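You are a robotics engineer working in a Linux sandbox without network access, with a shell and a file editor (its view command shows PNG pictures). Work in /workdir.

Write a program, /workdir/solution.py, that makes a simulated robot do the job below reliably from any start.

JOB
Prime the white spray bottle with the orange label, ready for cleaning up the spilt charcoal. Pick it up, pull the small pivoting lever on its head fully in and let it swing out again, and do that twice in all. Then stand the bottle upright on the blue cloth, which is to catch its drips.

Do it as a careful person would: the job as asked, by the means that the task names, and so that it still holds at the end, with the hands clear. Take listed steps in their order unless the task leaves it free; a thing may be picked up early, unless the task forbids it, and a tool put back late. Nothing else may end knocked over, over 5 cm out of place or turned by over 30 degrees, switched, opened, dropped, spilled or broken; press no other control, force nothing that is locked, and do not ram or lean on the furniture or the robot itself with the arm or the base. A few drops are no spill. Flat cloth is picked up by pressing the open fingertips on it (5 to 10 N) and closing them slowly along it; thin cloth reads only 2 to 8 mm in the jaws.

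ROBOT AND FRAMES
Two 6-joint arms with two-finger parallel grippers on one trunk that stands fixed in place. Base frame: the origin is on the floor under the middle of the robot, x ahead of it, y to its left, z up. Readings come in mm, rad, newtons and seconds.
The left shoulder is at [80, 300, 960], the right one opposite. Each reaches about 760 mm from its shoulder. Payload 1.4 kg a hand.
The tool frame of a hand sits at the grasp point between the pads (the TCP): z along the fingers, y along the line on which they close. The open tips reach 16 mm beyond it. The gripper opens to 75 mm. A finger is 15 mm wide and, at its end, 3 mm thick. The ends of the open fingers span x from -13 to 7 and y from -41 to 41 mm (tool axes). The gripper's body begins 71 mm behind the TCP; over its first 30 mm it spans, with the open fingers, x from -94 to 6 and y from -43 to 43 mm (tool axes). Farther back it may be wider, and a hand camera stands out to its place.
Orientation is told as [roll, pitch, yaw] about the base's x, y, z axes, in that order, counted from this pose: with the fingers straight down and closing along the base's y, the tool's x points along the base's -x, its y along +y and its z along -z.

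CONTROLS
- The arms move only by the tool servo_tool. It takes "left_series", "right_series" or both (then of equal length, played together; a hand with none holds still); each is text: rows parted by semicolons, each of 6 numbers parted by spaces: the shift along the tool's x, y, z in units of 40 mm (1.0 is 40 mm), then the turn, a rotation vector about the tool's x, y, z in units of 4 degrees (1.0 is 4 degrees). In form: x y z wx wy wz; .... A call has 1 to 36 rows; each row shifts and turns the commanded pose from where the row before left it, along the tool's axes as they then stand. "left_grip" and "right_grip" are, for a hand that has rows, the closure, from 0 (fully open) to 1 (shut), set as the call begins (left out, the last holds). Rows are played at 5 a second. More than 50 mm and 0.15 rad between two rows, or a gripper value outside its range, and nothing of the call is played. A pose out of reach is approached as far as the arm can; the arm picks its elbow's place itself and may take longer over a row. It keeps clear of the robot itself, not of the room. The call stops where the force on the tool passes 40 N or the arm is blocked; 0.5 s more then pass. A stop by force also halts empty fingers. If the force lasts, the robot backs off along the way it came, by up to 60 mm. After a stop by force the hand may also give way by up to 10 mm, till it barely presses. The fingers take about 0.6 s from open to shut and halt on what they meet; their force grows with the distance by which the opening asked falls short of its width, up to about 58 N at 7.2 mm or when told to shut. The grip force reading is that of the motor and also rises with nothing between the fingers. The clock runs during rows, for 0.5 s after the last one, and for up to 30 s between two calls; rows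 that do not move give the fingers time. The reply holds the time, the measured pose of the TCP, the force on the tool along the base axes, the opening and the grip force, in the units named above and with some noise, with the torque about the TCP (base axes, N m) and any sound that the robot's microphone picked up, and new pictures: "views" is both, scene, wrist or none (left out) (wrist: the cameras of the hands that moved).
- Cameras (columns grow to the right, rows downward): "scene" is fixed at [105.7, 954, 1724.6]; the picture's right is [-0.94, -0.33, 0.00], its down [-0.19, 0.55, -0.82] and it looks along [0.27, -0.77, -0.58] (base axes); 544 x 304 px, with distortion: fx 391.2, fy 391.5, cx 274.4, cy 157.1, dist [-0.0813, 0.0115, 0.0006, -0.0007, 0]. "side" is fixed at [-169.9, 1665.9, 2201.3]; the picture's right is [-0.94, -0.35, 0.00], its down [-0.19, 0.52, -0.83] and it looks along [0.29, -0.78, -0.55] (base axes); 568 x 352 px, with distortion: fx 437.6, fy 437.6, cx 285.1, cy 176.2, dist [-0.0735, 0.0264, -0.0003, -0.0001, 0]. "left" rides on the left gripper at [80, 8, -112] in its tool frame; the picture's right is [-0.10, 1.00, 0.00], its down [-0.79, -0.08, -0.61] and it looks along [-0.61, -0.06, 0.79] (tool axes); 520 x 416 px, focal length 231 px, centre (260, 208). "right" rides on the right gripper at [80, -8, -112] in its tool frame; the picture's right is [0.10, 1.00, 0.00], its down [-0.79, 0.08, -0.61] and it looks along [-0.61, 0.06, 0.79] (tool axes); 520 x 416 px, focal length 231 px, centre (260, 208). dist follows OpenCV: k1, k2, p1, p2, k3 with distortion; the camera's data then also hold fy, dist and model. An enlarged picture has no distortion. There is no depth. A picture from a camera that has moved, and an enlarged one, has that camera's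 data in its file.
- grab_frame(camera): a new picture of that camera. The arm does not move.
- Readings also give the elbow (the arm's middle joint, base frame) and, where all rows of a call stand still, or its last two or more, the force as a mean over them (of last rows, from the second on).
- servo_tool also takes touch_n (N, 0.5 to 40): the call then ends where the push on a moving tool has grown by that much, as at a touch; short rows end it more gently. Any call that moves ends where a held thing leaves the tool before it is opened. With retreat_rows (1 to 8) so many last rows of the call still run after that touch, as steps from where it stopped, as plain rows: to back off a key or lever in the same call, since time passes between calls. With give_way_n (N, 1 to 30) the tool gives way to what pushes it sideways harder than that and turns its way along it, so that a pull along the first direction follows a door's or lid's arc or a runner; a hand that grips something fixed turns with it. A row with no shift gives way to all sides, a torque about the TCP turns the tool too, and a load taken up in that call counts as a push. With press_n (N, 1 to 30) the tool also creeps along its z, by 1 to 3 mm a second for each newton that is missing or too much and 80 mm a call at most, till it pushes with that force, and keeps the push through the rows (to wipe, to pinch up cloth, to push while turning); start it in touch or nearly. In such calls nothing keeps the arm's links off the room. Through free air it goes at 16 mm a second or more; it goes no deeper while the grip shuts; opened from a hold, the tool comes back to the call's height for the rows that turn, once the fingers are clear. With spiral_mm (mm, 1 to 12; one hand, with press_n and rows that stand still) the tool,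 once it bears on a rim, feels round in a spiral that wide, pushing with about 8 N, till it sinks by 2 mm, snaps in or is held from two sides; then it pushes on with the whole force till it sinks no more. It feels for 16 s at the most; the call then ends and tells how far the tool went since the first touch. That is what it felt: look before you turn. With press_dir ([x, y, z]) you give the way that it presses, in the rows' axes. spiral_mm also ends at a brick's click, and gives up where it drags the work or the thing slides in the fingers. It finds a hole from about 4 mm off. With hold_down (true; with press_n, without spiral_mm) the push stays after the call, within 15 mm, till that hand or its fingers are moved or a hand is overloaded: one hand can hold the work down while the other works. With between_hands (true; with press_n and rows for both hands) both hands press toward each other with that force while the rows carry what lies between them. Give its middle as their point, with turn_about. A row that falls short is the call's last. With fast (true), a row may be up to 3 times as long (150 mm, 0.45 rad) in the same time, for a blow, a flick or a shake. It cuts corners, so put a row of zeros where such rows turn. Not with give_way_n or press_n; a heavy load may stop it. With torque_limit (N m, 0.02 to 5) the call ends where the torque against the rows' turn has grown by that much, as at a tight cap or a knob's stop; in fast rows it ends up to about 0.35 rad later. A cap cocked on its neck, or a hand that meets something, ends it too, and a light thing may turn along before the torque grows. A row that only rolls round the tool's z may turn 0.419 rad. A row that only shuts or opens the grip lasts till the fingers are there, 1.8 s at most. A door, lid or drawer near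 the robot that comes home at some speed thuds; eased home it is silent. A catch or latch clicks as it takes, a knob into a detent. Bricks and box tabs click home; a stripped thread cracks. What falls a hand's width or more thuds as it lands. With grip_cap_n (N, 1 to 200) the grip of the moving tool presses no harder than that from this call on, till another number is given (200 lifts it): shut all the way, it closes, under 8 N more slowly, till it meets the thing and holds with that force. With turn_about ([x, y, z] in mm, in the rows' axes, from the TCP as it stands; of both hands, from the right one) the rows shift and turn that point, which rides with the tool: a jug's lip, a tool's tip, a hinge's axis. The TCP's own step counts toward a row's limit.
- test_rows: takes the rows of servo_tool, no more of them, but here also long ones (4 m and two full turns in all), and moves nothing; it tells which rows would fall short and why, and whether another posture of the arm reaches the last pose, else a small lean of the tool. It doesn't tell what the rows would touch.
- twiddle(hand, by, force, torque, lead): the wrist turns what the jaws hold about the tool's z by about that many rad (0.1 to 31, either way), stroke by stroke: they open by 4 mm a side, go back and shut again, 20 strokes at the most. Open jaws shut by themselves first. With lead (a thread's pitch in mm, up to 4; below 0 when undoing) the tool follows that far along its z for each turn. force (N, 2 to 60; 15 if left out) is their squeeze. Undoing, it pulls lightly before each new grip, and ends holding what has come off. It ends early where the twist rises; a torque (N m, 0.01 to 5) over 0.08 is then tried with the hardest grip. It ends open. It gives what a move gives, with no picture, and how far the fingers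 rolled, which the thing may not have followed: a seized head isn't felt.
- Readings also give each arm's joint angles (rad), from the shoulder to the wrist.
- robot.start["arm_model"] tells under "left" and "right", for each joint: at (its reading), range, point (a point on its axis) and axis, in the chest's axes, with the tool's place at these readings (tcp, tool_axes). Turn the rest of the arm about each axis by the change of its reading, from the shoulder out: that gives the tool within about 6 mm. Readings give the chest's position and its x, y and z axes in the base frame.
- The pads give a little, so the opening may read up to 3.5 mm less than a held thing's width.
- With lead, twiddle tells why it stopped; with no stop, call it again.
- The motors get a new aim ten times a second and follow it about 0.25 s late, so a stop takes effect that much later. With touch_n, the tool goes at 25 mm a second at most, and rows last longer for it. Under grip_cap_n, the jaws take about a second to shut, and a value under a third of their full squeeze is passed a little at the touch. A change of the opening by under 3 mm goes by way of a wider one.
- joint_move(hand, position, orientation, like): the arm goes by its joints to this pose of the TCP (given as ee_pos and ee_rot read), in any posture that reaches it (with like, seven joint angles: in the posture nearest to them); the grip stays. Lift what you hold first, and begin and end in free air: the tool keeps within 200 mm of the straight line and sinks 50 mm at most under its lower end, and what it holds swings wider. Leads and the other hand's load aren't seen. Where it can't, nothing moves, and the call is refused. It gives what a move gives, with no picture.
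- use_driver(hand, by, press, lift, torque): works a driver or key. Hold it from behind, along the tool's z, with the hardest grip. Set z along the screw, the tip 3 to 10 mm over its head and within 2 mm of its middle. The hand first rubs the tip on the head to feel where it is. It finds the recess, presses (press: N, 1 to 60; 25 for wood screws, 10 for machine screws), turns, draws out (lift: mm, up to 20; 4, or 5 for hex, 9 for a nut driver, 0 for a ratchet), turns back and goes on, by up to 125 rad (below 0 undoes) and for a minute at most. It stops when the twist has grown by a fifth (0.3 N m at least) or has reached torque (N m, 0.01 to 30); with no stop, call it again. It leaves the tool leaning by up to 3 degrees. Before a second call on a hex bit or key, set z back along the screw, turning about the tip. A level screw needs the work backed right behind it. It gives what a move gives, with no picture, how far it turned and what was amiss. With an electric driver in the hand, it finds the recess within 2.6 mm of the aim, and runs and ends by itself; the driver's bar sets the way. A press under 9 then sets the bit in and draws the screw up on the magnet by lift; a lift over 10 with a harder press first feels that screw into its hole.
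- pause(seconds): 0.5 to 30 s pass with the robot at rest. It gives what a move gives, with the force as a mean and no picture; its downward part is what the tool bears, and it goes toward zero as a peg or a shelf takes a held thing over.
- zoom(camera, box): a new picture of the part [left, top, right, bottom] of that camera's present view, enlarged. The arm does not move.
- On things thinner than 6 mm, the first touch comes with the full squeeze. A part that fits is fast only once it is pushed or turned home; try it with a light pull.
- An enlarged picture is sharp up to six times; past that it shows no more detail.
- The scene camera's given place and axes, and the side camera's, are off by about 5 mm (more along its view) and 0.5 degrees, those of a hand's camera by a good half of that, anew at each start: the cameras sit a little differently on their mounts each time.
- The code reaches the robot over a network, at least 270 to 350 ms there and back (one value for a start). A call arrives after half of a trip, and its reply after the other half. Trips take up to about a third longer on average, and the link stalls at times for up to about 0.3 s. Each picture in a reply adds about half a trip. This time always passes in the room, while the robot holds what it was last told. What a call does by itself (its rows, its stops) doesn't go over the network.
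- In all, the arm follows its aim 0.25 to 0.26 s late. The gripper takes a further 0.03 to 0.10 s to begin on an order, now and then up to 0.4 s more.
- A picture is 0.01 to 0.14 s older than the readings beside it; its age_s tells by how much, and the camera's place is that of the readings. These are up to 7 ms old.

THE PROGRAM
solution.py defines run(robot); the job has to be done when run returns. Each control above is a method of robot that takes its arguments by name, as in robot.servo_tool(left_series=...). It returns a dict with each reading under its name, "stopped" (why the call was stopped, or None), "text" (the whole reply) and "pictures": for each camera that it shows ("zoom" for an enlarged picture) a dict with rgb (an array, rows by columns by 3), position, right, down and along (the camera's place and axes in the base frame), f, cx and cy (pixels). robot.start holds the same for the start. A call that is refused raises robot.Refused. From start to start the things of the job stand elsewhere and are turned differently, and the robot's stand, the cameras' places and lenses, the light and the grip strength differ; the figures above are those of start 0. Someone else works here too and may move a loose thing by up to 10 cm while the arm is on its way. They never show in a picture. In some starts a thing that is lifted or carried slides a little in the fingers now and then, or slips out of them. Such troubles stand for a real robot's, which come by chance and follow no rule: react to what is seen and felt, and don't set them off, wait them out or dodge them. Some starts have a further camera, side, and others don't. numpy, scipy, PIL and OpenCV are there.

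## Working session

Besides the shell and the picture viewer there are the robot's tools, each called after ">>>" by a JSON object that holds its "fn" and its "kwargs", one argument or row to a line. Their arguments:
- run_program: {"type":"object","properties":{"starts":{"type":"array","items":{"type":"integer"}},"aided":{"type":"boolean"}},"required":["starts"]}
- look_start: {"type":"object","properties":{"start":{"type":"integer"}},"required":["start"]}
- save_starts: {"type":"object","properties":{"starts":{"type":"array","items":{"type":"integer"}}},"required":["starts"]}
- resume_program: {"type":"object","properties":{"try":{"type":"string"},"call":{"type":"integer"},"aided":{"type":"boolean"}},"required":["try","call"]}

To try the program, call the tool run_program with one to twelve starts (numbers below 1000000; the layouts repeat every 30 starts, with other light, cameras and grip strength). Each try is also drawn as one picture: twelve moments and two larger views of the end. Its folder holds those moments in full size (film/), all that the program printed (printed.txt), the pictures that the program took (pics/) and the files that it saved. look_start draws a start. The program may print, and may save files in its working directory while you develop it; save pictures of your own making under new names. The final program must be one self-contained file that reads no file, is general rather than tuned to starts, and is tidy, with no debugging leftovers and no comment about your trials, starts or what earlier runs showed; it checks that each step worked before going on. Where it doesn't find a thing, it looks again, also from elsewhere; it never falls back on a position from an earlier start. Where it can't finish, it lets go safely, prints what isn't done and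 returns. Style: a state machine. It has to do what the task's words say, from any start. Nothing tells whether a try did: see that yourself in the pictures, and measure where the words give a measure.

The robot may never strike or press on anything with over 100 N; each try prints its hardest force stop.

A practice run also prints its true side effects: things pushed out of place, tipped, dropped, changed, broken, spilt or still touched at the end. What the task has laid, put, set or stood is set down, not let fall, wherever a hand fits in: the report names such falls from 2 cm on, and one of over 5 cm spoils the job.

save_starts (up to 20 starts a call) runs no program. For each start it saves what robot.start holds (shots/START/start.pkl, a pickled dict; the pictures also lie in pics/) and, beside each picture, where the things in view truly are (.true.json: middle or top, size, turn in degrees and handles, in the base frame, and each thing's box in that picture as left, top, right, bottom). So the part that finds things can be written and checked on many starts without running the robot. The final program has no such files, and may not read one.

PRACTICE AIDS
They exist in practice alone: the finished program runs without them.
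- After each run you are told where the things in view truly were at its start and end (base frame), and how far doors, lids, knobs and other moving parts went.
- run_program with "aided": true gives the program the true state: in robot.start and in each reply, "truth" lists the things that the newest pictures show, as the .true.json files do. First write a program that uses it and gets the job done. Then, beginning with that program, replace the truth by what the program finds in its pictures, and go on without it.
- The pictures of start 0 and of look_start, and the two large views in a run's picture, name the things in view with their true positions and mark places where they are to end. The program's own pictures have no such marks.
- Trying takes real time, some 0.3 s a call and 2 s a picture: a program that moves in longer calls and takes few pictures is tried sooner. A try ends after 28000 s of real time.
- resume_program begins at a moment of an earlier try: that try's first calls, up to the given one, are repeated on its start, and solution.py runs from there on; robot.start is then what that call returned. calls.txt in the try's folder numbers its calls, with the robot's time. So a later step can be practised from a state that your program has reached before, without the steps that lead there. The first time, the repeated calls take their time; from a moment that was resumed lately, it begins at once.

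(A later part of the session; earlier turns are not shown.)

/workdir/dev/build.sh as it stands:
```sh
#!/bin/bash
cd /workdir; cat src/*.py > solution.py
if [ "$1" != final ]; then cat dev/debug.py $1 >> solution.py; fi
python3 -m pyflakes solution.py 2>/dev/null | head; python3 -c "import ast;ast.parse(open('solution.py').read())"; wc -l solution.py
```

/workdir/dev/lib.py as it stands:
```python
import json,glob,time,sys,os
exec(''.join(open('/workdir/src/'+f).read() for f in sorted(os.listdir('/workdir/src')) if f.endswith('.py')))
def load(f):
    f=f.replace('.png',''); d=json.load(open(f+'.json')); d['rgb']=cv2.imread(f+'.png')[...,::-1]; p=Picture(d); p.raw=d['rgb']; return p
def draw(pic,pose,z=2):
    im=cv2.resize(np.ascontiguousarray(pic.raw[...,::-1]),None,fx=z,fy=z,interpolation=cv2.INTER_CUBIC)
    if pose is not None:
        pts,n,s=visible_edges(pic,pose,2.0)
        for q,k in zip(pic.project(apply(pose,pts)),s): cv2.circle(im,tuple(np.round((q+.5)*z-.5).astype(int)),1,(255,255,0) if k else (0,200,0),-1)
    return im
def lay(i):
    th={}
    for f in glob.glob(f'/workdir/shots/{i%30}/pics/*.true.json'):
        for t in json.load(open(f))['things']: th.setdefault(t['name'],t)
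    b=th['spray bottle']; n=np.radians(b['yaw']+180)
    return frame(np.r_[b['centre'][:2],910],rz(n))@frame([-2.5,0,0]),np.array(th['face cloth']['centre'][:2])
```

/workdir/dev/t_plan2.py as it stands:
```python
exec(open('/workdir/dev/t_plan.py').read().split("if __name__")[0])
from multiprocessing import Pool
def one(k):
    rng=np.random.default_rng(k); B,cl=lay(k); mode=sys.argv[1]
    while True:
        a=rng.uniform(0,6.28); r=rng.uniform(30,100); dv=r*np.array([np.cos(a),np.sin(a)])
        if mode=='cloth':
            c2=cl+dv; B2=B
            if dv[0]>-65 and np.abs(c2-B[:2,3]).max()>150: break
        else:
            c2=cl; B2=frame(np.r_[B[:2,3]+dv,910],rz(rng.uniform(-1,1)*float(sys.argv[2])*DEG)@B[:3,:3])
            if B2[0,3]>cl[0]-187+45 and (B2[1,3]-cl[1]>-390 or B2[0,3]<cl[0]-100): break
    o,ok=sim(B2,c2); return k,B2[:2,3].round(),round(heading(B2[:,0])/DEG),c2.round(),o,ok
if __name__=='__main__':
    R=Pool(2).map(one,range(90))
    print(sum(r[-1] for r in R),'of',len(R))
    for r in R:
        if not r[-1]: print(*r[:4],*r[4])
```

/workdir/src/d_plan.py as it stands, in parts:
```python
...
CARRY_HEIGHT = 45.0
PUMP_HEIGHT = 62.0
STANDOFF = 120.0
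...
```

```bash
cd /workdir && sed -i 's/^PUMP_HEIGHT = 62.0/PUMP_HEIGHT = 72.0/' src/d_plan.py && python3 dev/t_plan.py | cut -c1-150 | awk '{print}' | grep -c "place"; python3 dev/t_plan.py | grep -i "NO\|LOOP"; python3 dev/t_plan2.py bottle 30; python3 dev/t_plan2.py cloth; dev/build.sh
```

```text
30
4 [622 178] r 0 0 rt2 drag0/0 pump (565,-62,70) 0.47 rt2 hand (565,-62,-20) l 0 0 rt2 drag0/0 pump (585,58,20) -1.06 rtNONE place (622,178,20) off0 m0.55 1.8s
87 of 90
3 [ 687. -100.] 92 [522.  78.] NOPICK
34 [ 733. -197.] -20 [622. 178.] NOPICK
51 [ 753. -152.] 14 [522. 128.] NOPICK
87 of 90
5 [ 537. -223.] 6 [701.  46.] r 0 0 rt2 drag0/0 pump (584,-114,60) 0.53 rt2 NOHAND
34 [ 642. -200.] -5 [713. 180.] r 0 0 rt2 drag0/0 NOPUMP
65 [ 537. -223.] 6 [735. 147.] r 0 0 rt2 drag0/0 pump (618,-113,50) 0.57 rt2 NOHAND
1219 solution.py
```

>>> {"fn": "run_program", "kwargs": {
  "starts": [150,151,153,155,157,159,160,161,163,164,165,166],
  "aided": true
}}

```text
start 150: the program ran to its end; ended at 83 s after 49 calls; force stops 0; side effects: none; picture: runs/030_start150/film.png
truly, at the start (base frame, mm): spray bottle middle [583.0, -126.0, 1045.0], turned -152.0 degrees; spray bottle trigger middle [616.0, -109.0, 1135.0], turned to -0.0 degrees (shut 0.0, open 20.0); face cloth middle [572.0, 78.0, 913.0], its own corners [[441.0, 199.0, 913.0], [449.0, -44.0, 914.0], [695.0, -37.0, 913.0], [687.0, 205.0, 914.0]], 100% lying open; pill box's Monday lid middle [422.0, 446.0, 784.0], turned to -0.0 degrees (shut 0.0, open 125.0); pill box's Tuesday lid middle [448.0, 445.0, 784.0], turned to -0.0 degrees (shut 0.0, open 125.0); pill box's Wednesday lid middle [474.0, 443.0, 784.0], turned to -0.0 degrees (shut 0.0, open 125.0); pill box's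 Thursday lid middle [500.0, 441.0, 784.0], turned to -0.0 degrees (shut 0.0, open 125.0); pill box middle [500.0, 442.0, 771.0], turned -4.0 degrees; pill box's Friday lid middle [526.0, 439.0, 784.0], turned to -0.0 degrees (shut 0.0, open 125.0); pill box's Saturday lid middle [552.0, 437.0, 784.0], turned to -0.0 degrees (shut 0.0, open 125.0); pill box's Sunday lid middle [578.0, 436.0, 784.0], turned to -0.0 degrees (shut 0.0, open 125.0); kitchen scale tare button middle [450.0, 581.0, 779.0], slid to -0.0 (shut 0.0, open 2.0); kitchen scale middle [540.0, 630.0, 769.0], turned -94.0 degrees
truly, at the end (base frame, mm): spray bottle middle [567.0, 73.0, 1048.0], turned -119.0 degrees; spray bottle trigger middle [585.0, 105.0, 1139.0], turned to -0.0 degrees (shut 0.0, open 20.0); face cloth middle [572.0, 78.0, 913.0], its own corners [[441.0, 199.0, 913.0], [449.0, -44.0, 914.0], [695.0, -37.0, 913.0], [687.0, 205.0, 914.0]], 100% lying open; pill box's Monday lid middle [422.0, 446.0, 784.0], turned to -0.0 degrees (shut 0.0, open 125.0); pill box's Tuesday lid middle [448.0, 445.0, 784.0], turned to -0.0 degrees (shut 0.0, open 125.0); pill box's Wednesday lid middle [474.0, 443.0, 784.0], turned to -0.0 degrees (shut 0.0, open 125.0)
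truly, parts that move: spray bottle trigger turns from 0 (shut) to 20 (open) degrees: -0 at the start, -0 to 20 on the way, -0 at the end; pill box's Monday lid turns from 0 (shut) to 125 (open) degrees: -0 at the start, -0 to -0 on the way, -0 at the end; pill box's Tuesday lid turns from 0 (shut) to 125 (open) degrees: -0 at the start, -0 to -0 on the way, -0 at the end; pill box's Wednesday lid turns from 0 (shut) to 125 (open) degrees: -0 at the start, -0 to -0 on the way, -0 at the end; pill box's Thursday lid turns from 0 (shut) to 125 (open) degrees: -0 at the start, -0 to -0 on the way, -0 at the end; pill box's Friday lid turns from 0 (shut) to 125 (open) degrees: -0 at the start, -0 to -0 on the way, -0 at the end; pill box's Saturday lid turns from 0 (shut) to 125 (open) degrees: -0 at the start, -0 to -0 on the way, -0 at the end; pill box's Sunday lid turns from 0 (shut) to 125 (open) degrees: -0 at the start, -0 to -0 on the way, -0 at the end
Done: the bottle is primed and stands on the cloth.

start 151: the program ran to its end; ended at 85 s after 49 calls; force stops 0; side effects: none; picture: runs/030_start151/film.png
truly, at the start (base frame, mm): spray bottle middle [674.0, -135.0, 1045.0], turned -140.0 degrees; spray bottle trigger middle [702.0, -112.0, 1135.0], turned to -0.0 degrees (shut 0.0, open 20.0); face cloth middle [522.0, 178.0, 913.0], its own corners [[391.0, 299.0, 913.0], [399.0, 56.0, 914.0], [645.0, 63.0, 913.0], [637.0, 305.0, 914.0]], 100% lying open; pill box's Monday lid middle [372.0, 546.0, 784.0], turned to -0.0 degrees (shut 0.0, open 125.0); pill box's Tuesday lid middle [398.0, 545.0, 784.0], turned to -0.0 degrees (shut 0.0, open 125.0); pill box's Wednesday lid middle [424.0, 543.0, 784.0], turned to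 -0.0 degrees (shut 0.0, open 125.0); pill box's Thursday lid middle [450.0, 541.0, 784.0], turned to -0.0 degrees (shut 0.0, open 125.0); pill box's Friday lid middle [476.0, 539.0, 784.0], turned to -0.0 degrees (shut 0.0, open 125.0); pill box middle [450.0, 542.0, 771.0], turned -4.0 degrees; pill box's Saturday lid middle [502.0, 537.0, 784.0], turned to -0.0 degrees (shut 0.0, open 125.0); pill box's Sunday lid middle [528.0, 536.0, 784.0], turned to -0.0 degrees (shut 0.0, open 125.0); top sink unit drawer middle [576.0, 102.0, 779.0], slid to 0.0 (shut 0.0, open 475.0)
truly, at the end (base frame, mm): spray bottle middle [520.0, 163.0, 1048.0], turned -127.0 degrees; spray bottle trigger middle [543.0, 193.0, 1139.0], turned to -0.0 degrees (shut 0.0, open 20.0); face cloth middle [522.0, 179.0, 913.0], its own corners [[391.0, 299.0, 913.0], [399.0, 57.0, 914.0], [645.0, 63.0, 913.0], [637.0, 305.0, 914.0]], 100% lying open
truly, parts that move: spray bottle trigger turns from 0 (shut) to 20 (open) degrees: -0 at the start, -0 to 20 on the way, -0 at the end; pill box's Monday lid turns from 0 (shut) to 125 (open) degrees: -0 at the start, -0 to -0 on the way, -0 at the end; pill box's Tuesday lid turns from 0 (shut) to 125 (open) degrees: -0 at the start, -0 to -0 on the way, -0 at the end; pill box's Wednesday lid turns from 0 (shut) to 125 (open) degrees: -0 at the start, -0 to -0 on the way, -0 at the end; pill box's Thursday lid turns from 0 (shut) to 125 (open) degrees: -0 at the start, -0 to -0 on the way, -0 at the end; pill box's Friday lid turns from 0 (shut) to 125 (open) degrees: -0 at the start, -0 to -0 on the way, -0 at the end; pill box's Saturday lid turns from 0 (shut) to 125 (open) degrees: -0 at the start, -0 to -0 on the way, -0 at the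 end; pill box's Sunday lid turns from 0 (shut) to 125 (open) degrees: -0 at the start, -0 to -0 on the way, -0 at the end
Done: the bottle is primed and stands on the cloth.

start 153: the program ran to its end; ended at 82 s after 51 calls; force stops 0; side effects: none; picture: runs/030_start153/film.png
truly, at the start (base frame, mm): spray bottle middle [648.0, -121.0, 1045.0], turned -106.0 degrees; spray bottle trigger middle [658.0, -85.0, 1135.0], turned to -0.0 degrees (shut 0.0, open 20.0); face cloth middle [522.0, 78.0, 913.0], its own corners [[391.0, 199.0, 913.0], [399.0, -44.0, 914.0], [645.0, -37.0, 913.0], [637.0, 205.0, 914.0]], 100% lying open; pill box's Monday lid middle [372.0, 446.0, 784.0], turned to -0.0 degrees (shut 0.0, open 125.0); pill box's Tuesday lid middle [398.0, 445.0, 784.0], turned to -0.0 degrees (shut 0.0, open 125.0); pill box's Wednesday lid middle [424.0, 443.0, 784.0], turned to -0.0 degrees (shut 0.0, open 125.0); pill box's Thursday lid middle [450.0, 441.0, 784.0], turned to -0.0 degrees (shut 0.0, open 125.0); pill box's Friday lid middle [476.0, 439.0, 784.0], turned to -0.0 degrees (shut 0.0, open 125.0); pill box middle [450.0, 442.0, 771.0], turned -4.0 degrees; pill box's Saturday lid middle [502.0, 437.0, 784.0], turned to -0.0 degrees (shut 0.0, open 125.0); pill box's Sunday lid middle [528.0, 436.0, 784.0], turned to -0.0 degrees (shut 0.0, open 125.0); kitchen scale tare button middle [400.0, 581.0, 779.0], slid to -0.0 (shut 0.0, open 2.0)
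truly, at the end (base frame, mm): spray bottle middle [523.0, 75.0, 1048.0], turned -109.0 degrees; spray bottle trigger middle [533.0, 110.0, 1139.0], turned to -0.0 degrees (shut 0.0, open 20.0); face cloth middle [522.0, 78.0, 913.0], its own corners [[391.0, 199.0, 913.0], [399.0, -44.0, 914.0], [645.0, -37.0, 913.0], [637.0, 205.0, 914.0]], 100% lying open; pill box's Monday lid middle [372.0, 446.0, 784.0], turned to -0.0 degrees (shut 0.0, open 125.0); pill box's Tuesday lid middle [398.0, 445.0, 784.0], turned to -0.0 degrees (shut 0.0, open 125.0); pill box's Wednesday lid middle [424.0, 443.0, 784.0], turned to -0.0 degrees (shut 0.0, open 125.0); pill box's Thursday lid middle [450.0, 441.0, 784.0], turned to -0.0 degrees (shut 0.0, open 125.0); pill box's Friday lid middle [476.0, 439.0, 784.0], turned to -0.0 degrees (shut 0.0, open 125.0); pill box middle [450.0, 442.0, 771.0], turned -4.0 degrees; pill box's Saturday lid middle [502.0, 437.0, 784.0], turned to -0.0 degrees (shut 0.0, open 125.0); pill box's Sunday lid middle [528.0, 436.0, 784.0], turned to -0.0 degrees (shut 0.0, open 125.0); kitchen scale tare button middle [400.0, 581.0, 779.0], slid to -0.0 (shut 0.0, open 2.0)
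truly, parts that move: spray bottle trigger turns from 0 (shut) to 20 (open) degrees: -0 at the start, -0 to 20 on the way, -0 at the end; pill box's Monday lid turns from 0 (shut) to 125 (open) degrees: -0 at the start, -0 to -0 on the way, -0 at the end; pill box's Tuesday lid turns from 0 (shut) to 125 (open) degrees: -0 at the start, -0 to -0 on the way, -0 at the end; pill box's Wednesday lid turns from 0 (shut) to 125 (open) degrees: -0 at the start, -0 to -0 on the way, -0 at the end; pill box's Thursday lid turns from 0 (shut) to 125 (open) degrees: -0 at the start, -0 to -0 on the way, -0 at the end; pill box's Friday lid turns from 0 (shut) to 125 (open) degrees: -0 at the start, -0 to -0 on the way, -0 at the end; pill box's Saturday lid turns from 0 (shut) to 125 (open) degrees: -0 at the start, -0 to -0 on the way, -0 at the end; pill box's Sunday lid turns from 0 (shut) to 125 (open) degrees: -0 at the start, -0 to -0 on the way, -0 at the end
Done: the bottle is primed and stands on the cloth.

start 155: the program ran to its end; ended at 180 s after 106 calls; force stops 0; side effects: none; picture: runs/030_start155/film.png
truly, at the start (base frame, mm): spray bottle middle [539.0, -223.0, 1045.0], turned -174.0 degrees; spray bottle trigger middle [576.0, -219.0, 1135.0], turned to -0.0 degrees (shut 0.0, open 20.0); face cloth middle [672.0, 128.0, 913.0], its own corners [[541.0, 249.0, 913.0], [549.0, 6.0, 914.0], [795.0, 13.0, 913.0], [787.0, 255.0, 914.0]], 100% lying open; pill box's Monday lid middle [522.0, 496.0, 784.0], turned to -0.0 degrees (shut 0.0, open 125.0); pill box's Tuesday lid middle [548.0, 495.0, 784.0], turned to -0.0 degrees (shut 0.0, open 125.0); pill box's Wednesday lid middle [574.0, 493.0, 784.0], turned to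 -0.0 degrees (shut 0.0, open 125.0); pill box's Thursday lid middle [600.0, 491.0, 784.0], turned to -0.0 degrees (shut 0.0, open 125.0); pill box middle [600.0, 492.0, 771.0], turned -4.0 degrees; pill box's Friday lid middle [626.0, 489.0, 784.0], turned to -0.0 degrees (shut 0.0, open 125.0); pill box's Saturday lid middle [652.0, 487.0, 784.0], turned to -0.0 degrees (shut 0.0, open 125.0); pill box's Sunday lid middle [678.0, 486.0, 784.0], turned to -0.0 degrees (shut 0.0, open 125.0); top sink unit drawer middle [726.0, 52.0, 779.0], slid to 0.0 (shut 0.0, open 475.0)
truly, at the end (base frame, mm): spray bottle middle [660.0, 140.0, 1049.0], turned 139.0 degrees; spray bottle trigger middle [690.0, 119.0, 1139.0], turned to -0.0 degrees (shut 0.0, open 20.0); face cloth middle [672.0, 128.0, 913.0], its own corners [[541.0, 249.0, 913.0], [549.0, 6.0, 914.0], [795.0, 13.0, 913.0], [787.0, 255.0, 914.0]], 100% lying open
truly, parts that move: spray bottle trigger turns from 0 (shut) to 20 (open) degrees: -0 at the start, -0 to 20 on the way, -0 at the end; pill box's Monday lid turns from 0 (shut) to 125 (open) degrees: -0 at the start, -0 to -0 on the way, -0 at the end; pill box's Tuesday lid turns from 0 (shut) to 125 (open) degrees: -0 at the start, -0 to -0 on the way, -0 at the end; pill box's Wednesday lid turns from 0 (shut) to 125 (open) degrees: -0 at the start, -0 to -0 on the way, -0 at the end; pill box's Thursday lid turns from 0 (shut) to 125 (open) degrees: -0 at the start, -0 to -0 on the way, -0 at the end; pill box's Friday lid turns from 0 (shut) to 125 (open) degrees: -0 at the start, -0 to -0 on the way, -0 at the end; pill box's Saturday lid turns from 0 (shut) to 125 (open) degrees: -0 at the start, -0 to -0 on the way, -0 at the end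; pill box's Sunday lid turns from 0 (shut) to 125 (open) degrees: -0 at the start, -0 to -0 on the way, -0 at the end
LIFT: stopped in row 17 (right hand): the held thing left the tool; the commanded pose is now the measured one
LIFT: stopped in row 16 (right hand): the held thing left the tool; the commanded pose is now the measured one
Done: the bottle is primed and stands on the cloth.

start 157: the program ran to its end; ended at 85 s after 47 calls; force stops 0; side effects: none; picture: runs/030_start157/film.png
truly, at the start (base frame, mm): spray bottle middle [613.0, -88.0, 1045.0], turned -144.0 degrees; spray bottle trigger middle [643.0, -66.0, 1135.0], turned to -0.0 degrees (shut 0.0, open 20.0); face cloth middle [572.0, 128.0, 913.0], its own corners [[441.0, 249.0, 913.0], [449.0, 6.0, 914.0], [695.0, 13.0, 913.0], [687.0, 255.0, 914.0]], 100% lying open; pill box's Monday lid middle [422.0, 496.0, 784.0], turned to -0.0 degrees (shut 0.0, open 125.0); pill box's Tuesday lid middle [448.0, 495.0, 784.0], turned to -0.0 degrees (shut 0.0, open 125.0); pill box's Wednesday lid middle [474.0, 493.0, 784.0], turned to -0.0 degrees (shut 0.0, open 125.0); pill box's Thursday lid middle [500.0, 491.0, 784.0], turned to -0.0 degrees (shut 0.0, open 125.0); pill box middle [500.0, 492.0, 771.0], turned -4.0 degrees; pill box's Friday lid middle [526.0, 489.0, 784.0], turned to -0.0 degrees (shut 0.0, open 125.0); pill box's Saturday lid middle [552.0, 487.0, 784.0], turned to -0.0 degrees (shut 0.0, open 125.0); pill box's Sunday lid middle [578.0, 486.0, 784.0], turned to -0.0 degrees (shut 0.0, open 125.0); kitchen scale tare button middle [450.0, 631.0, 779.0], slid to -0.0 (shut 0.0, open 2.0); top sink unit drawer middle [626.0, 52.0, 779.0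], slid to 0.0 (shut 0.0, open 475.0)
truly, at the end (base frame, mm): spray bottle middle [570.0, 121.0, 1048.0], turned -130.0 degrees; spray bottle trigger middle [592.0, 149.0, 1139.0], turned to -0.0 degrees (shut 0.0, open 20.0); face cloth middle [572.0, 128.0, 913.0], its own corners [[441.0, 249.0, 913.0], [449.0, 6.0, 914.0], [695.0, 13.0, 913.0], [687.0, 255.0, 914.0]], 100% lying open; pill box's Monday lid middle [422.0, 496.0, 784.0], turned to -0.0 degrees (shut 0.0, open 125.0); pill box's Tuesday lid middle [448.0, 495.0, 784.0], turned to -0.0 degrees (shut 0.0, open 125.0); pill box's Wednesday lid middle [474.0, 493.0, 784.0], turned to -0.0 degrees (shut 0.0, open 125.0)
truly, parts that move: spray bottle trigger turns from 0 (shut) to 20 (open) degrees: -0 at the start, -0 to 20 on the way, -0 at the end; pill box's Monday lid turns from 0 (shut) to 125 (open) degrees: -0 at the start, -0 to -0 on the way, -0 at the end; pill box's Tuesday lid turns from 0 (shut) to 125 (open) degrees: -0 at the start, -0 to -0 on the way, -0 at the end; pill box's Wednesday lid turns from 0 (shut) to 125 (open) degrees: -0 at the start, -0 to -0 on the way, -0 at the end; pill box's Thursday lid turns from 0 (shut) to 125 (open) degrees: -0 at the start, -0 to -0 on the way, -0 at the end; pill box's Friday lid turns from 0 (shut) to 125 (open) degrees: -0 at the start, -0 to -0 on the way, -0 at the end; pill box's Saturday lid turns from 0 (shut) to 125 (open) degrees: -0 at the start, -0 to -0 on the way, -0 at the end; pill box's Sunday lid turns from 0 (shut) to 125 (open) degrees: -0 at the start, -0 to -0 on the way, -0 at the end
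Done: the bottle is primed and stands on the cloth.

start 159: the program ran to its end; ended at 86 s after 55 calls; force stops 0; side effects: none; picture: runs/030_start159/film.png
truly, at the start (base frame, mm): spray bottle middle [613.0, -77.0, 1045.0], turned -123.0 degrees; spray bottle trigger middle [633.0, -46.0, 1135.0], turned to -0.0 degrees (shut 0.0, open 20.0); face cloth middle [522.0, 128.0, 913.0], its own corners [[391.0, 249.0, 913.0], [399.0, 6.0, 914.0], [645.0, 13.0, 913.0], [637.0, 255.0, 914.0]], 100% lying open; pill box's Monday lid middle [372.0, 496.0, 784.0], turned to -0.0 degrees (shut 0.0, open 125.0); pill box's Tuesday lid middle [398.0, 495.0, 784.0], turned to -0.0 degrees (shut 0.0, open 125.0); pill box's Wednesday lid middle [424.0, 493.0, 784.0], turned to -0.0 degrees (shut 0.0, open 125.0); pill box's Thursday lid middle [450.0, 491.0, 784.0], turned to -0.0 degrees (shut 0.0, open 125.0); pill box's Friday lid middle [476.0, 489.0, 784.0], turned to -0.0 degrees (shut 0.0, open 125.0); pill box middle [450.0, 492.0, 771.0], turned -4.0 degrees; pill box's Saturday lid middle [502.0, 487.0, 784.0], turned to -0.0 degrees (shut 0.0, open 125.0); pill box's Sunday lid middle [528.0, 486.0, 784.0], turned to -0.0 degrees (shut 0.0, open 125.0); kitchen scale tare button middle [400.0, 631.0, 779.0], slid to -0.0 (shut 0.0, open 2.0); top sink unit drawer middle [576.0, 52.0, 779.0], slid to 0.0 (shut 0.0, open 475.0)
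truly, at the end (base frame, mm): spray bottle middle [522.0, 124.0, 1048.0], turned -111.0 degrees; spray bottle trigger middle [535.0, 158.0, 1139.0], turned to -0.0 degrees (shut 0.0, open 20.0); face cloth middle [522.0, 128.0, 913.0], its own corners [[391.0, 249.0, 913.0], [399.0, 6.0, 914.0], [645.0, 13.0, 913.0], [637.0, 255.0, 914.0]], 100% lying open; pill box's Monday lid middle [372.0, 496.0, 784.0], turned to -0.0 degrees (shut 0.0, open 125.0); pill box's Tuesday lid middle [398.0, 495.0, 784.0], turned to -0.0 degrees (shut 0.0, open 125.0); pill box's Wednesday lid middle [424.0, 493.0, 784.0], turned to -0.0 degrees (shut 0.0, open 125.0); pill box's Thursday lid middle [450.0, 491.0, 784.0], turned to -0.0 degrees (shut 0.0, open 125.0); pill box's Friday lid middle [476.0, 489.0, 784.0], turned to -0.0 degrees (shut 0.0, open 125.0); pill box middle [450.0, 492.0, 771.0], turned -4.0 degrees; pill box's Saturday lid middle [502.0, 487.0, 784.0], turned to -0.0 degrees (shut 0.0, open 125.0); pill box's Sunday lid middle [528.0, 486.0, 784.0], turned to -0.0 degrees (shut 0.0, open 125.0)
truly, parts that move: spray bottle trigger turns from 0 (shut) to 20 (open) degrees: -0 at the start, -0 to 20 on the way, -0 at the end; pill box's Monday lid turns from 0 (shut) to 125 (open) degrees: -0 at the start, -0 to -0 on the way, -0 at the end; pill box's Tuesday lid turns from 0 (shut) to 125 (open) degrees: -0 at the start, -0 to -0 on the way, -0 at the end; pill box's Wednesday lid turns from 0 (shut) to 125 (open) degrees: -0 at the start, -0 to -0 on the way, -0 at the end; pill box's Thursday lid turns from 0 (shut) to 125 (open) degrees: -0 at the start, -0 to -0 on the way, -0 at the end; pill box's Friday lid turns from 0 (shut) to 125 (open) degrees: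 -0 at the start, -0 to -0 on the way, -0 at the end; pill box's Saturday lid turns from 0 (shut) to 125 (open) degrees: -0 at the start, -0 to -0 on the way, -0 at the end; pill box's Sunday lid turns from 0 (shut) to 125 (open) degrees: -0 at the start, -0 to -0 on the way, -0 at the end
Done: the bottle is primed and stands on the cloth.

start 160: the program ran to its end; ended at 90 s after 49 calls; force stops 0; side effects: none; picture: runs/030_start160/film.png
truly, at the start (base frame, mm): spray bottle middle [575.0, -208.0, 1045.0], turned 29.0 degrees; spray bottle trigger middle [543.0, -226.0, 1135.0], turned to -0.0 degrees (shut 0.0, open 20.0); face cloth middle [572.0, 128.0, 913.0], its own corners [[441.0, 249.0, 913.0], [449.0, 6.0, 914.0], [695.0, 13.0, 913.0], [687.0, 255.0, 914.0]], 100% lying open; pill box's Monday lid middle [422.0, 496.0, 784.0], turned to -0.0 degrees (shut 0.0, open 125.0); pill box's Tuesday lid middle [448.0, 495.0, 784.0], turned to -0.0 degrees (shut 0.0, open 125.0); pill box's Wednesday lid middle [474.0, 493.0, 784.0], turned to -0.0 degrees (shut 0.0, open 125.0); pill box middle [500.0, 492.0, 771.0], turned -4.0 degrees; pill box's Friday lid middle [526.0, 489.0, 784.0], turned to -0.0 degrees (shut 0.0, open 125.0); pill box's Saturday lid middle [552.0, 487.0, 784.0], turned to -0.0 degrees (shut 0.0, open 125.0); pill box's Sunday lid middle [578.0, 486.0, 784.0], turned to -0.0 degrees (shut 0.0, open 125.0); top sink unit drawer middle [626.0, 52.0, 779.0], slid to 0.0 (shut 0.0, open 475.0)
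truly, at the end (base frame, mm): spray bottle middle [559.0, 126.0, 1048.0], turned 40.0 degrees; spray bottle trigger middle [529.0, 103.0, 1138.0], turned to -0.0 degrees (shut 0.0, open 20.0); face cloth middle [572.0, 128.0, 913.0], its own corners [[441.0, 249.0, 913.0], [449.0, 6.0, 914.0], [695.0, 13.0, 913.0], [687.0, 255.0, 914.0]], 100% lying open; pill box's Monday lid middle [422.0, 496.0, 784.0], turned to -0.0 degrees (shut 0.0, open 125.0); pill box's Tuesday lid middle [448.0, 495.0, 784.0], turned to -0.0 degrees (shut 0.0, open 125.0); pill box's Wednesday lid middle [474.0, 493.0, 784.0], turned to -0.0 degrees (shut 0.0, open 125.0); pill box's Thursday lid middle [500.0, 491.0, 784.0], turned to -0.0 degrees (shut 0.0, open 125.0)
truly, parts that move: spray bottle trigger turns from 0 (shut) to 20 (open) degrees: -0 at the start, -0 to 20 on the way, -0 at the end; pill box's Monday lid turns from 0 (shut) to 125 (open) degrees: -0 at the start, -0 to -0 on the way, -0 at the end; pill box's Tuesday lid turns from 0 (shut) to 125 (open) degrees: -0 at the start, -0 to -0 on the way, -0 at the end; pill box's Wednesday lid turns from 0 (shut) to 125 (open) degrees: -0 at the start, -0 to -0 on the way, -0 at the end; pill box's Friday lid turns from 0 (shut) to 125 (open) degrees: -0 at the start, -0 to -0 on the way, -0 at the end; pill box's Saturday lid turns from 0 (shut) to 125 (open) degrees: -0 at the start, -0 to -0 on the way, -0 at the end; pill box's Sunday lid turns from 0 (shut) to 125 (open) degrees: -0 at the start, -0 to -0 on the way, -0 at the end; top sink unit drawer slides from 0 (shut) to 475 (open) mm: 0 at the start, 0 to 0 on the way, 0 at the end
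Done: the bottle is primed and stands on the cloth.

start 161: the program ran to its end; ended at 85 s after 51 calls; force stops 0; side effects: none; picture: runs/030_start161/film.png
truly, at the start (base frame, mm): spray bottle middle [538.0, -137.0, 1045.0], turned -6.0 degrees; spray bottle trigger middle [501.0, -133.0, 1135.0], turned to -0.0 degrees (shut 0.0, open 20.0); face cloth middle [572.0, 78.0, 913.0], its own corners [[441.0, 199.0, 913.0], [449.0, -44.0, 914.0], [695.0, -37.0, 913.0], [687.0, 205.0, 914.0]], 100% lying open; pill box's Monday lid middle [422.0, 446.0, 784.0], turned to -0.0 degrees (shut 0.0, open 125.0); pill box's Tuesday lid middle [448.0, 445.0, 784.0], turned to -0.0 degrees (shut 0.0, open 125.0); pill box middle [500.0, 442.0, 771.0], turned -4.0 degrees; pill box's Friday lid middle [526.0, 439.0, 784.0], turned to -0.0 degrees (shut 0.0, open 125.0); pill box's Saturday lid middle [552.0, 437.0, 784.0], turned to -0.0 degrees (shut 0.0, open 125.0); pill box's Sunday lid middle [578.0, 436.0, 784.0], turned to -0.0 degrees (shut 0.0, open 125.0); kitchen scale tare button middle [450.0, 581.0, 779.0], slid to -0.0 (shut 0.0, open 2.0); kitchen scale middle [540.0, 630.0, 769.0], turned -94.0 degrees
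truly, at the end (base frame, mm): spray bottle middle [564.0, 80.0, 1048.0], turned 58.0 degrees; spray bottle trigger middle [548.0, 47.0, 1138.0], turned to -0.0 degrees (shut 0.0, open 20.0); face cloth middle [572.0, 78.0, 913.0], its own corners [[441.0, 199.0, 913.0], [449.0, -44.0, 914.0], [695.0, -37.0, 913.0], [687.0, 205.0, 914.0]], 100% lying open; pill box's Monday lid middle [422.0, 446.0, 784.0], turned to -0.0 degrees (shut 0.0, open 125.0); pill box's Tuesday lid middle [448.0, 445.0, 784.0], turned to -0.0 degrees (shut 0.0, open 125.0); pill box's Wednesday lid middle [474.0, 443.0, 784.0], turned to -0.0 degrees (shut 0.0, open 125.0); pill box's Thursday lid middle [500.0, 441.0, 784.0], turned to -0.0 degrees (shut 0.0, open 125.0); pill box's Friday lid middle [526.0, 439.0, 784.0], turned to -0.0 degrees (shut 0.0, open 125.0); pill box middle [500.0, 442.0, 771.0], turned -4.0 degrees; pill box's Saturday lid middle [552.0, 437.0, 784.0], turned to -0.0 degrees (shut 0.0, open 125.0)
truly, parts that move: spray bottle trigger turns from 0 (shut) to 20 (open) degrees: -0 at the start, -0 to 20 on the way, -0 at the end; pill box's Monday lid turns from 0 (shut) to 125 (open) degrees: -0 at the start, -0 to -0 on the way, -0 at the end; pill box's Tuesday lid turns from 0 (shut) to 125 (open) degrees: -0 at the start, -0 to -0 on the way, -0 at the end; pill box's Friday lid turns from 0 (shut) to 125 (open) degrees: -0 at the start, -0 to -0 on the way, -0 at the end; pill box's Saturday lid turns from 0 (shut) to 125 (open) degrees: -0 at the start, -0 to -0 on the way, -0 at the end; pill box's Sunday lid turns from 0 (shut) to 125 (open) degrees: -0 at the start, -0 to -0 on the way, -0 at the end; kitchen scale tare button slides from 0 (shut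) to 2 (open) mm: -0 at the start, -0 to -0 on the way, -0 at the end; pill box's Wednesday lid turns from 0 (shut) to 125 (open) degrees: -0 at the start, -0 to -0 on the way, -0 at the end
Done: the bottle is primed and stands on the cloth.

start 163: the program ran to its end; ended at 87 s after 53 calls; force stops 0; side effects: none; picture: runs/030_start163/film.png
truly, at the start (base frame, mm): spray bottle middle [471.0, -215.0, 1045.0], turned -49.0 degrees; spray bottle trigger middle [447.0, -188.0, 1135.0], turned to -0.0 degrees (shut 0.0, open 20.0); face cloth middle [572.0, 78.0, 913.0], its own corners [[441.0, 199.0, 913.0], [449.0, -44.0, 914.0], [695.0, -37.0, 913.0], [687.0, 205.0, 914.0]], 100% lying open; pill box's Monday lid middle [422.0, 446.0, 784.0], turned to -0.0 degrees (shut 0.0, open 125.0); pill box's Tuesday lid middle [448.0, 445.0, 784.0], turned to -0.0 degrees (shut 0.0, open 125.0); pill box's Wednesday lid middle [474.0, 443.0, 784.0], turned to -0.0 degrees (shut 0.0, open 125.0); pill box's Thursday lid middle [500.0, 441.0, 784.0], turned to -0.0 degrees (shut 0.0, open 125.0); pill box middle [500.0, 442.0, 771.0], turned -4.0 degrees; pill box's Friday lid middle [526.0, 439.0, 784.0], turned to -0.0 degrees (shut 0.0, open 125.0); pill box's Saturday lid middle [552.0, 437.0, 784.0], turned to -0.0 degrees (shut 0.0, open 125.0); pill box's Sunday lid middle [578.0, 436.0, 784.0], turned to -0.0 degrees (shut 0.0, open 125.0); kitchen scale tare button middle [450.0, 581.0, 779.0], slid to -0.0 (shut 0.0, open 2.0); kitchen scale middle [540.0, 630.0, 769.0], turned -94.0 degrees
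truly, at the end (base frame, mm): spray bottle middle [568.0, 70.0, 1048.0], turned -68.0 degrees; spray bottle trigger middle [554.0, 104.0, 1139.0], turned to -0.0 degrees (shut 0.0, open 20.0); face cloth middle [572.0, 78.0, 913.0], its own corners [[441.0, 199.0, 913.0], [449.0, -44.0, 914.0], [695.0, -37.0, 913.0], [687.0, 205.0, 914.0]], 100% lying open; pill box's Monday lid middle [422.0, 446.0, 784.0], turned to -0.0 degrees (shut 0.0, open 125.0); pill box's Tuesday lid middle [448.0, 445.0, 784.0], turned to -0.0 degrees (shut 0.0, open 125.0); pill box's Wednesday lid middle [474.0, 443.0, 784.0], turned to -0.0 degrees (shut 0.0, open 125.0); pill box's Thursday lid middle [500.0, 441.0, 784.0], turned to -0.0 degrees (shut 0.0, open 125.0); pill box's Friday lid middle [526.0, 439.0, 784.0], turned to -0.0 degrees (shut 0.0, open 125.0); pill box middle [500.0, 442.0, 771.0], turned -4.0 degrees
truly, parts that move: spray bottle trigger turns from 0 (shut) to 20 (open) degrees: -0 at the start, -0 to 20 on the way, -0 at the end; pill box's Monday lid turns from 0 (shut) to 125 (open) degrees: -0 at the start, -0 to -0 on the way, -0 at the end; pill box's Tuesday lid turns from 0 (shut) to 125 (open) degrees: -0 at the start, -0 to -0 on the way, -0 at the end; pill box's Wednesday lid turns from 0 (shut) to 125 (open) degrees: -0 at the start, -0 to -0 on the way, -0 at the end; pill box's Thursday lid turns from 0 (shut) to 125 (open) degrees: -0 at the start, -0 to -0 on the way, -0 at the end; pill box's Friday lid turns from 0 (shut) to 125 (open) degrees: -0 at the start, -0 to -0 on the way, -0 at the end; pill box's Saturday lid turns from 0 (shut) to 125 (open) degrees: -0 at the start, -0 to -0 on the way, -0 at the end; pill box's Sunday lid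 turns from 0 (shut) to 125 (open) degrees: -0 at the start, -0 to -0 on the way, -0 at the end
Done: the bottle is primed and stands on the cloth.

start 164: the program ran to its end; ended at 115 s after 67 calls; force stops 0; side effects: none; picture: runs/030_start164/film.png
truly, at the start (base frame, mm): spray bottle middle [640.0, -114.0, 1045.0], turned -1.0 degrees; spray bottle trigger middle [603.0, -113.0, 1135.0], turned to -0.0 degrees (shut 0.0, open 20.0); face cloth middle [522.0, 128.0, 913.0], its own corners [[391.0, 249.0, 913.0], [399.0, 6.0, 914.0], [645.0, 13.0, 913.0], [637.0, 255.0, 914.0]], 100% lying open; pill box's Monday lid middle [372.0, 496.0, 784.0], turned to -0.0 degrees (shut 0.0, open 125.0); pill box's Tuesday lid middle [398.0, 495.0, 784.0], turned to -0.0 degrees (shut 0.0, open 125.0); pill box's Wednesday lid middle [424.0, 493.0, 784.0], turned to -0.0 degrees (shut 0.0, open 125.0); pill box's Thursday lid middle [450.0, 491.0, 784.0], turned to -0.0 degrees (shut 0.0, open 125.0); pill box's Friday lid middle [476.0, 489.0, 784.0], turned to -0.0 degrees (shut 0.0, open 125.0); pill box middle [450.0, 492.0, 771.0], turned -4.0 degrees; pill box's Saturday lid middle [502.0, 487.0, 784.0], turned to -0.0 degrees (shut 0.0, open 125.0); pill box's Sunday lid middle [528.0, 486.0, 784.0], turned to -0.0 degrees (shut 0.0, open 125.0); kitchen scale tare button middle [400.0, 631.0, 779.0], slid to -0.0 (shut 0.0, open 2.0); top sink unit drawer middle [576.0, 52.0, 779.0], slid to 0.0 (shut 0.0, open 475.0)
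truly, at the end (base frame, mm): spray bottle middle [509.0, 125.0, 1048.0], turned 71.0 degrees; spray bottle trigger middle [497.0, 91.0, 1139.0], turned to -0.0 degrees (shut 0.0, open 20.0); face cloth middle [522.0, 128.0, 913.0], its own corners [[391.0, 249.0, 913.0], [399.0, 6.0, 914.0], [645.0, 13.0, 913.0], [637.0, 255.0, 914.0]], 100% lying open; pill box's Monday lid middle [372.0, 496.0, 784.0], turned to -0.0 degrees (shut 0.0, open 125.0); pill box's Tuesday lid middle [398.0, 495.0, 784.0], turned to -0.0 degrees (shut 0.0, open 125.0); pill box's Wednesday lid middle [424.0, 493.0, 784.0], turned to -0.0 degrees (shut 0.0, open 125.0); pill box's Thursday lid middle [450.0, 491.0, 784.0], turned to -0.0 degrees (shut 0.0, open 125.0); pill box's Friday lid middle [476.0, 489.0, 784.0], turned to -0.0 degrees (shut 0.0, open 125.0); pill box middle [450.0, 492.0, 771.0], turned -4.0 degrees; pill box's Saturday lid middle [502.0, 487.0, 784.0], turned to -0.0 degrees (shut 0.0, open 125.0); pill box's Sunday lid middle [528.0, 486.0, 784.0], turned to -0.0 degrees (shut 0.0, open 125.0)
truly, parts that move: spray bottle trigger turns from 0 (shut) to 20 (open) degrees: -0 at the start, -0 to 20 on the way, -0 at the end; pill box's Monday lid turns from 0 (shut) to 125 (open) degrees: -0 at the start, -0 to -0 on the way, -0 at the end; pill box's Tuesday lid turns from 0 (shut) to 125 (open) degrees: -0 at the start, -0 to -0 on the way, -0 at the end; pill box's Wednesday lid turns from 0 (shut) to 125 (open) degrees: -0 at the start, -0 to -0 on the way, -0 at the end; pill box's Thursday lid turns from 0 (shut) to 125 (open) degrees: -0 at the start, -0 to -0 on the way, -0 at the end; pill box's Friday lid turns from 0 (shut) to 125 (open) degrees: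 -0 at the start, -0 to -0 on the way, -0 at the end; pill box's Saturday lid turns from 0 (shut) to 125 (open) degrees: -0 at the start, -0 to -0 on the way, -0 at the end; pill box's Sunday lid turns from 0 (shut) to 125 (open) degrees: -0 at the start, -0 to -0 on the way, -0 at the end
LIFT: stopped in row 14 (right hand): the held thing left the tool; the commanded pose is now the measured one
Done: the bottle is primed and stands on the cloth.

start 165: the program ran to its end; ended at 84 s after 47 calls; force stops 0; side effects: none; picture: runs/030_start165/film.png
truly, at the start (base frame, mm): spray bottle middle [553.0, -285.0, 1045.0], turned -29.0 degrees; spray bottle trigger middle [521.0, -267.0, 1135.0], turned to -0.0 degrees (shut 0.0, open 20.0); face cloth middle [572.0, 78.0, 913.0], its own corners [[441.0, 199.0, 913.0], [449.0, -44.0, 914.0], [695.0, -37.0, 913.0], [687.0, 205.0, 914.0]], 100% lying open; pill box's Monday lid middle [422.0, 446.0, 784.0], turned to -0.0 degrees (shut 0.0, open 125.0); pill box's Tuesday lid middle [448.0, 445.0, 784.0], turned to -0.0 degrees (shut 0.0, open 125.0); pill box's Wednesday lid middle [474.0, 443.0, 784.0], turned to -0.0 degrees (shut 0.0, open 125.0); pill box's Thursday lid middle [500.0, 441.0, 784.0], turned to -0.0 degrees (shut 0.0, open 125.0); pill box middle [500.0, 442.0, 771.0], turned -4.0 degrees; pill box's Friday lid middle [526.0, 439.0, 784.0], turned to -0.0 degrees (shut 0.0, open 125.0); pill box's Saturday lid middle [552.0, 437.0, 784.0], turned to -0.0 degrees (shut 0.0, open 125.0); pill box's Sunday lid middle [578.0, 436.0, 784.0], turned to -0.0 degrees (shut 0.0, open 125.0); kitchen scale tare button middle [450.0, 581.0, 779.0], slid to -0.0 (shut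 0.0, open 2.0); kitchen scale middle [540.0, 630.0, 769.0], turned -94.0 degrees
truly, at the end (base frame, mm): spray bottle middle [568.0, 76.0, 1048.0], turned 51.0 degrees; spray bottle trigger middle [545.0, 48.0, 1139.0], turned to -0.0 degrees (shut 0.0, open 20.0); face cloth middle [572.0, 78.0, 913.0], its own corners [[441.0, 199.0, 913.0], [449.0, -44.0, 914.0], [695.0, -38.0, 913.0], [687.0, 205.0, 914.0]], 100% lying open; pill box's Monday lid middle [422.0, 446.0, 784.0], turned to -0.0 degrees (shut 0.0, open 125.0); pill box's Tuesday lid middle [448.0, 445.0, 784.0], turned to -0.0 degrees (shut 0.0, open 125.0); pill box's Wednesday lid middle [474.0, 443.0, 784.0], turned to -0.0 degrees (shut 0.0, open 125.0); pill box's Thursday lid middle [500.0, 441.0, 784.0], turned to -0.0 degrees (shut 0.0, open 125.0); pill box's Friday lid middle [526.0, 439.0, 784.0], turned to -0.0 degrees (shut 0.0, open 125.0); pill box middle [500.0, 442.0, 771.0], turned -4.0 degrees
truly, parts that move: spray bottle trigger turns from 0 (shut) to 20 (open) degrees: -0 at the start, -0 to 20 on the way, -0 at the end; pill box's Monday lid turns from 0 (shut) to 125 (open) degrees: -0 at the start, -0 to -0 on the way, -0 at the end; pill box's Tuesday lid turns from 0 (shut) to 125 (open) degrees: -0 at the start, -0 to -0 on the way, -0 at the end; pill box's Wednesday lid turns from 0 (shut) to 125 (open) degrees: -0 at the start, -0 to -0 on the way, -0 at the end; pill box's Thursday lid turns from 0 (shut) to 125 (open) degrees: -0 at the start, -0 to -0 on the way, -0 at the end; pill box's Friday lid turns from 0 (shut) to 125 (open) degrees: -0 at the start, -0 to -0 on the way, -0 at the end; pill box's Saturday lid turns from 0 (shut) to 125 (open) degrees: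 -0 at the start, -0 to -0 on the way, -0 at the end; pill box's Sunday lid turns from 0 (shut) to 125 (open) degrees: -0 at the start, -0 to -0 on the way, -0 at the end
Done: the bottle is primed and stands on the cloth.

start 166: the program ran to its end; ended at 82 s after 47 calls; force stops 0; side effects: none; picture: runs/030_start166/film.png
truly, at the start (base frame, mm): spray bottle middle [558.0, -78.0, 1045.0], turned -34.0 degrees; spray bottle trigger middle [528.0, -57.0, 1135.0], turned to -0.0 degrees (shut 0.0, open 20.0); face cloth middle [572.0, 128.0, 913.0], its own corners [[441.0, 249.0, 913.0], [449.0, 6.0, 914.0], [695.0, 13.0, 913.0], [687.0, 255.0, 914.0]], 100% lying open; pill box's Monday lid middle [422.0, 496.0, 784.0], turned to -0.0 degrees (shut 0.0, open 125.0); pill box's Tuesday lid middle [448.0, 495.0, 784.0], turned to -0.0 degrees (shut 0.0, open 125.0); pill box's Wednesday lid middle [474.0, 493.0, 784.0], turned to -0.0 degrees (shut 0.0, open 125.0); pill box's Thursday lid middle [500.0, 491.0, 784.0], turned to -0.0 degrees (shut 0.0, open 125.0); pill box middle [500.0, 492.0, 771.0], turned -4.0 degrees; pill box's Friday lid middle [526.0, 489.0, 784.0], turned to -0.0 degrees (shut 0.0, open 125.0); pill box's Saturday lid middle [552.0, 487.0, 784.0], turned to -0.0 degrees (shut 0.0, open 125.0); pill box's Sunday lid middle [578.0, 486.0, 784.0], turned to -0.0 degrees (shut 0.0, open 125.0); top sink unit drawer middle [626.0, 52.0, 779.0], slid to 0.0 (shut 0.0, open 475.0)
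truly, at the end (base frame, mm): spray bottle middle [570.0, 128.0, 1048.0], turned -60.0 degrees; spray bottle trigger middle [552.0, 161.0, 1138.0], turned to -0.0 degrees (shut 0.0, open 20.0); face cloth middle [572.0, 128.0, 913.0], its own corners [[441.0, 249.0, 913.0], [449.0, 6.0, 914.0], [695.0, 13.0, 913.0], [687.0, 255.0, 914.0]], 100% lying open; pill box's Monday lid middle [422.0, 496.0, 784.0], turned to -0.0 degrees (shut 0.0, open 125.0); pill box's Tuesday lid middle [448.0, 495.0, 784.0], turned to -0.0 degrees (shut 0.0, open 125.0)
truly, parts that move: spray bottle trigger turns from 0 (shut) to 20 (open) degrees: -0 at the start, -0 to 20 on the way, -0 at the end; pill box's Monday lid turns from 0 (shut) to 125 (open) degrees: -0 at the start, -0 to -0 on the way, -0 at the end; pill box's Tuesday lid turns from 0 (shut) to 125 (open) degrees: -0 at the start, -0 to -0 on the way, -0 at the end; pill box's Wednesday lid turns from 0 (shut) to 125 (open) degrees: -0 at the start, -0 to -0 on the way, -0 at the end; pill box's Thursday lid turns from 0 (shut) to 125 (open) degrees: -0 at the start, -0 to -0 on the way, -0 at the end; pill box's Friday lid turns from 0 (shut) to 125 (open) degrees: -0 at the start, -0 to -0 on the way, -0 at the end; pill box's Saturday lid turns from 0 (shut) to 125 (open) degrees: -0 at the start, -0 to -0 on the way, -0 at the end; pill box's Sunday lid turns from 0 (shut) to 125 (open) degrees: -0 at the start, -0 to -0 on the way, -0 at the end
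Done: the bottle is primed and stands on the cloth.
```

```bash
cd /workdir; python3 dev/summ2.py 030 | cut -c1-230; df -h /workdir | tail -1
```

```text
030_start150 re su pi li pu de su
     sup [0.77 0.79] turn 6 lead 11.7 F 24 trig ['20.0@73', '20.0@74'] grips 23.6(6 -0 251) 50.0(15 2 205) 49.5(15 2 205)
030_start151 re su pi li pu de su
     sup [0.82 0.83] turn 8 lead 11.5 F 16 trig ['20.0@65', '20.0@65'] grips 23.7(6 -1 251) 50.3(15 2 205) 50.1(15 2 205)
030_start153 re su pi li pu de su
     sup [0.78 0.83] turn 8 lead 12.8 F 14 trig ['20.0@60', '20.0@59'] grips 23.8(5 -4 253) 52.3(17 3 205) 52.4(17 3 205)
030_start155 re su pi li <row 17 (right hand): slip> REC su pi li <row 16 (right hand): slip> REC su pi li pu de su pi li de su
     sup [0.73 0.78] turn 9 lead 12.4 F 25 trig ['20.0@69', '20.0@69'] grips 24.0(4 0 249) 23.8(5 -1 250) 23.7(4 1 251) 51.6(16 3 204) 51.4(16 3 204) 24.0(7 1 252)
030_start157 re su pi li pu de su
     sup [0.74 0.82] turn 7 lead 10.5 F 22 trig ['20.0@82', '20.0@82'] grips 23.7(6 0 253) 52.1(17 4 205) 51.3(17 4 205)
030_start159 re su pi li pu de su
     sup [0.83 0.83] turn 6 lead 12.7 F 18 trig ['20.0@60', '20.0@61'] grips 24.0(6 0 253) 47.9(17 2 201) 47.2(17 2 201)
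030_start160 re su pi li pu de su
     sup [0.66 0.66] turn 4 lead 11.1 F 23 trig ['20.0@72', '20.0@72'] grips 23.9(3 0 253) 51.6(18 -3 204) 50.3(18 -3 204)
030_start161 re su pi li pu de su
     sup [0.64 0.69] turn 5 lead 10.6 F 12 trig ['20.0@71', '20.0@70'] grips 23.6(2 -2 250) 51.9(16 -2 206) 51.0(16 -2 206)
030_start163 re su pi li pu de su
     sup [0.58 0.61] turn 5 lead 11.6 F 15 trig ['20.0@76', '20.0@75'] grips 23.8(2 -0 247) 52.2(16 2 204) 51.7(16 2 204)
030_start164 re su pi li <row 14 (right hand): slip> REC su pi li pu de su
     sup [0.69 0.7 ] turn 4 lead 10.8 F 24 trig ['20.0@69', '20.0@69'] grips 24.1(2 -0 251) 24.0(3 2 252) 51.4(15 -2 205) 51.9(15 -2 205)
030_start165 re su pi li pu de su
     sup [0.63 0.68] turn 4 lead 10.8 F 21 trig ['20.0@74', '20.0@74'] grips 24.2(2 0 251) 50.8(16 -3 204) 51.0(16 -3 204)
030_start166 re su pi li pu de su
     sup [0.62 0.63] turn 3 lead 11.6 F 13 trig ['20.0@76', '20.0@76'] grips 23.8(0 -0 252) 52.4(14 3 206) 52.4(14 3 206)
/dev/vda        252G  1.9G   80G   3% /
```

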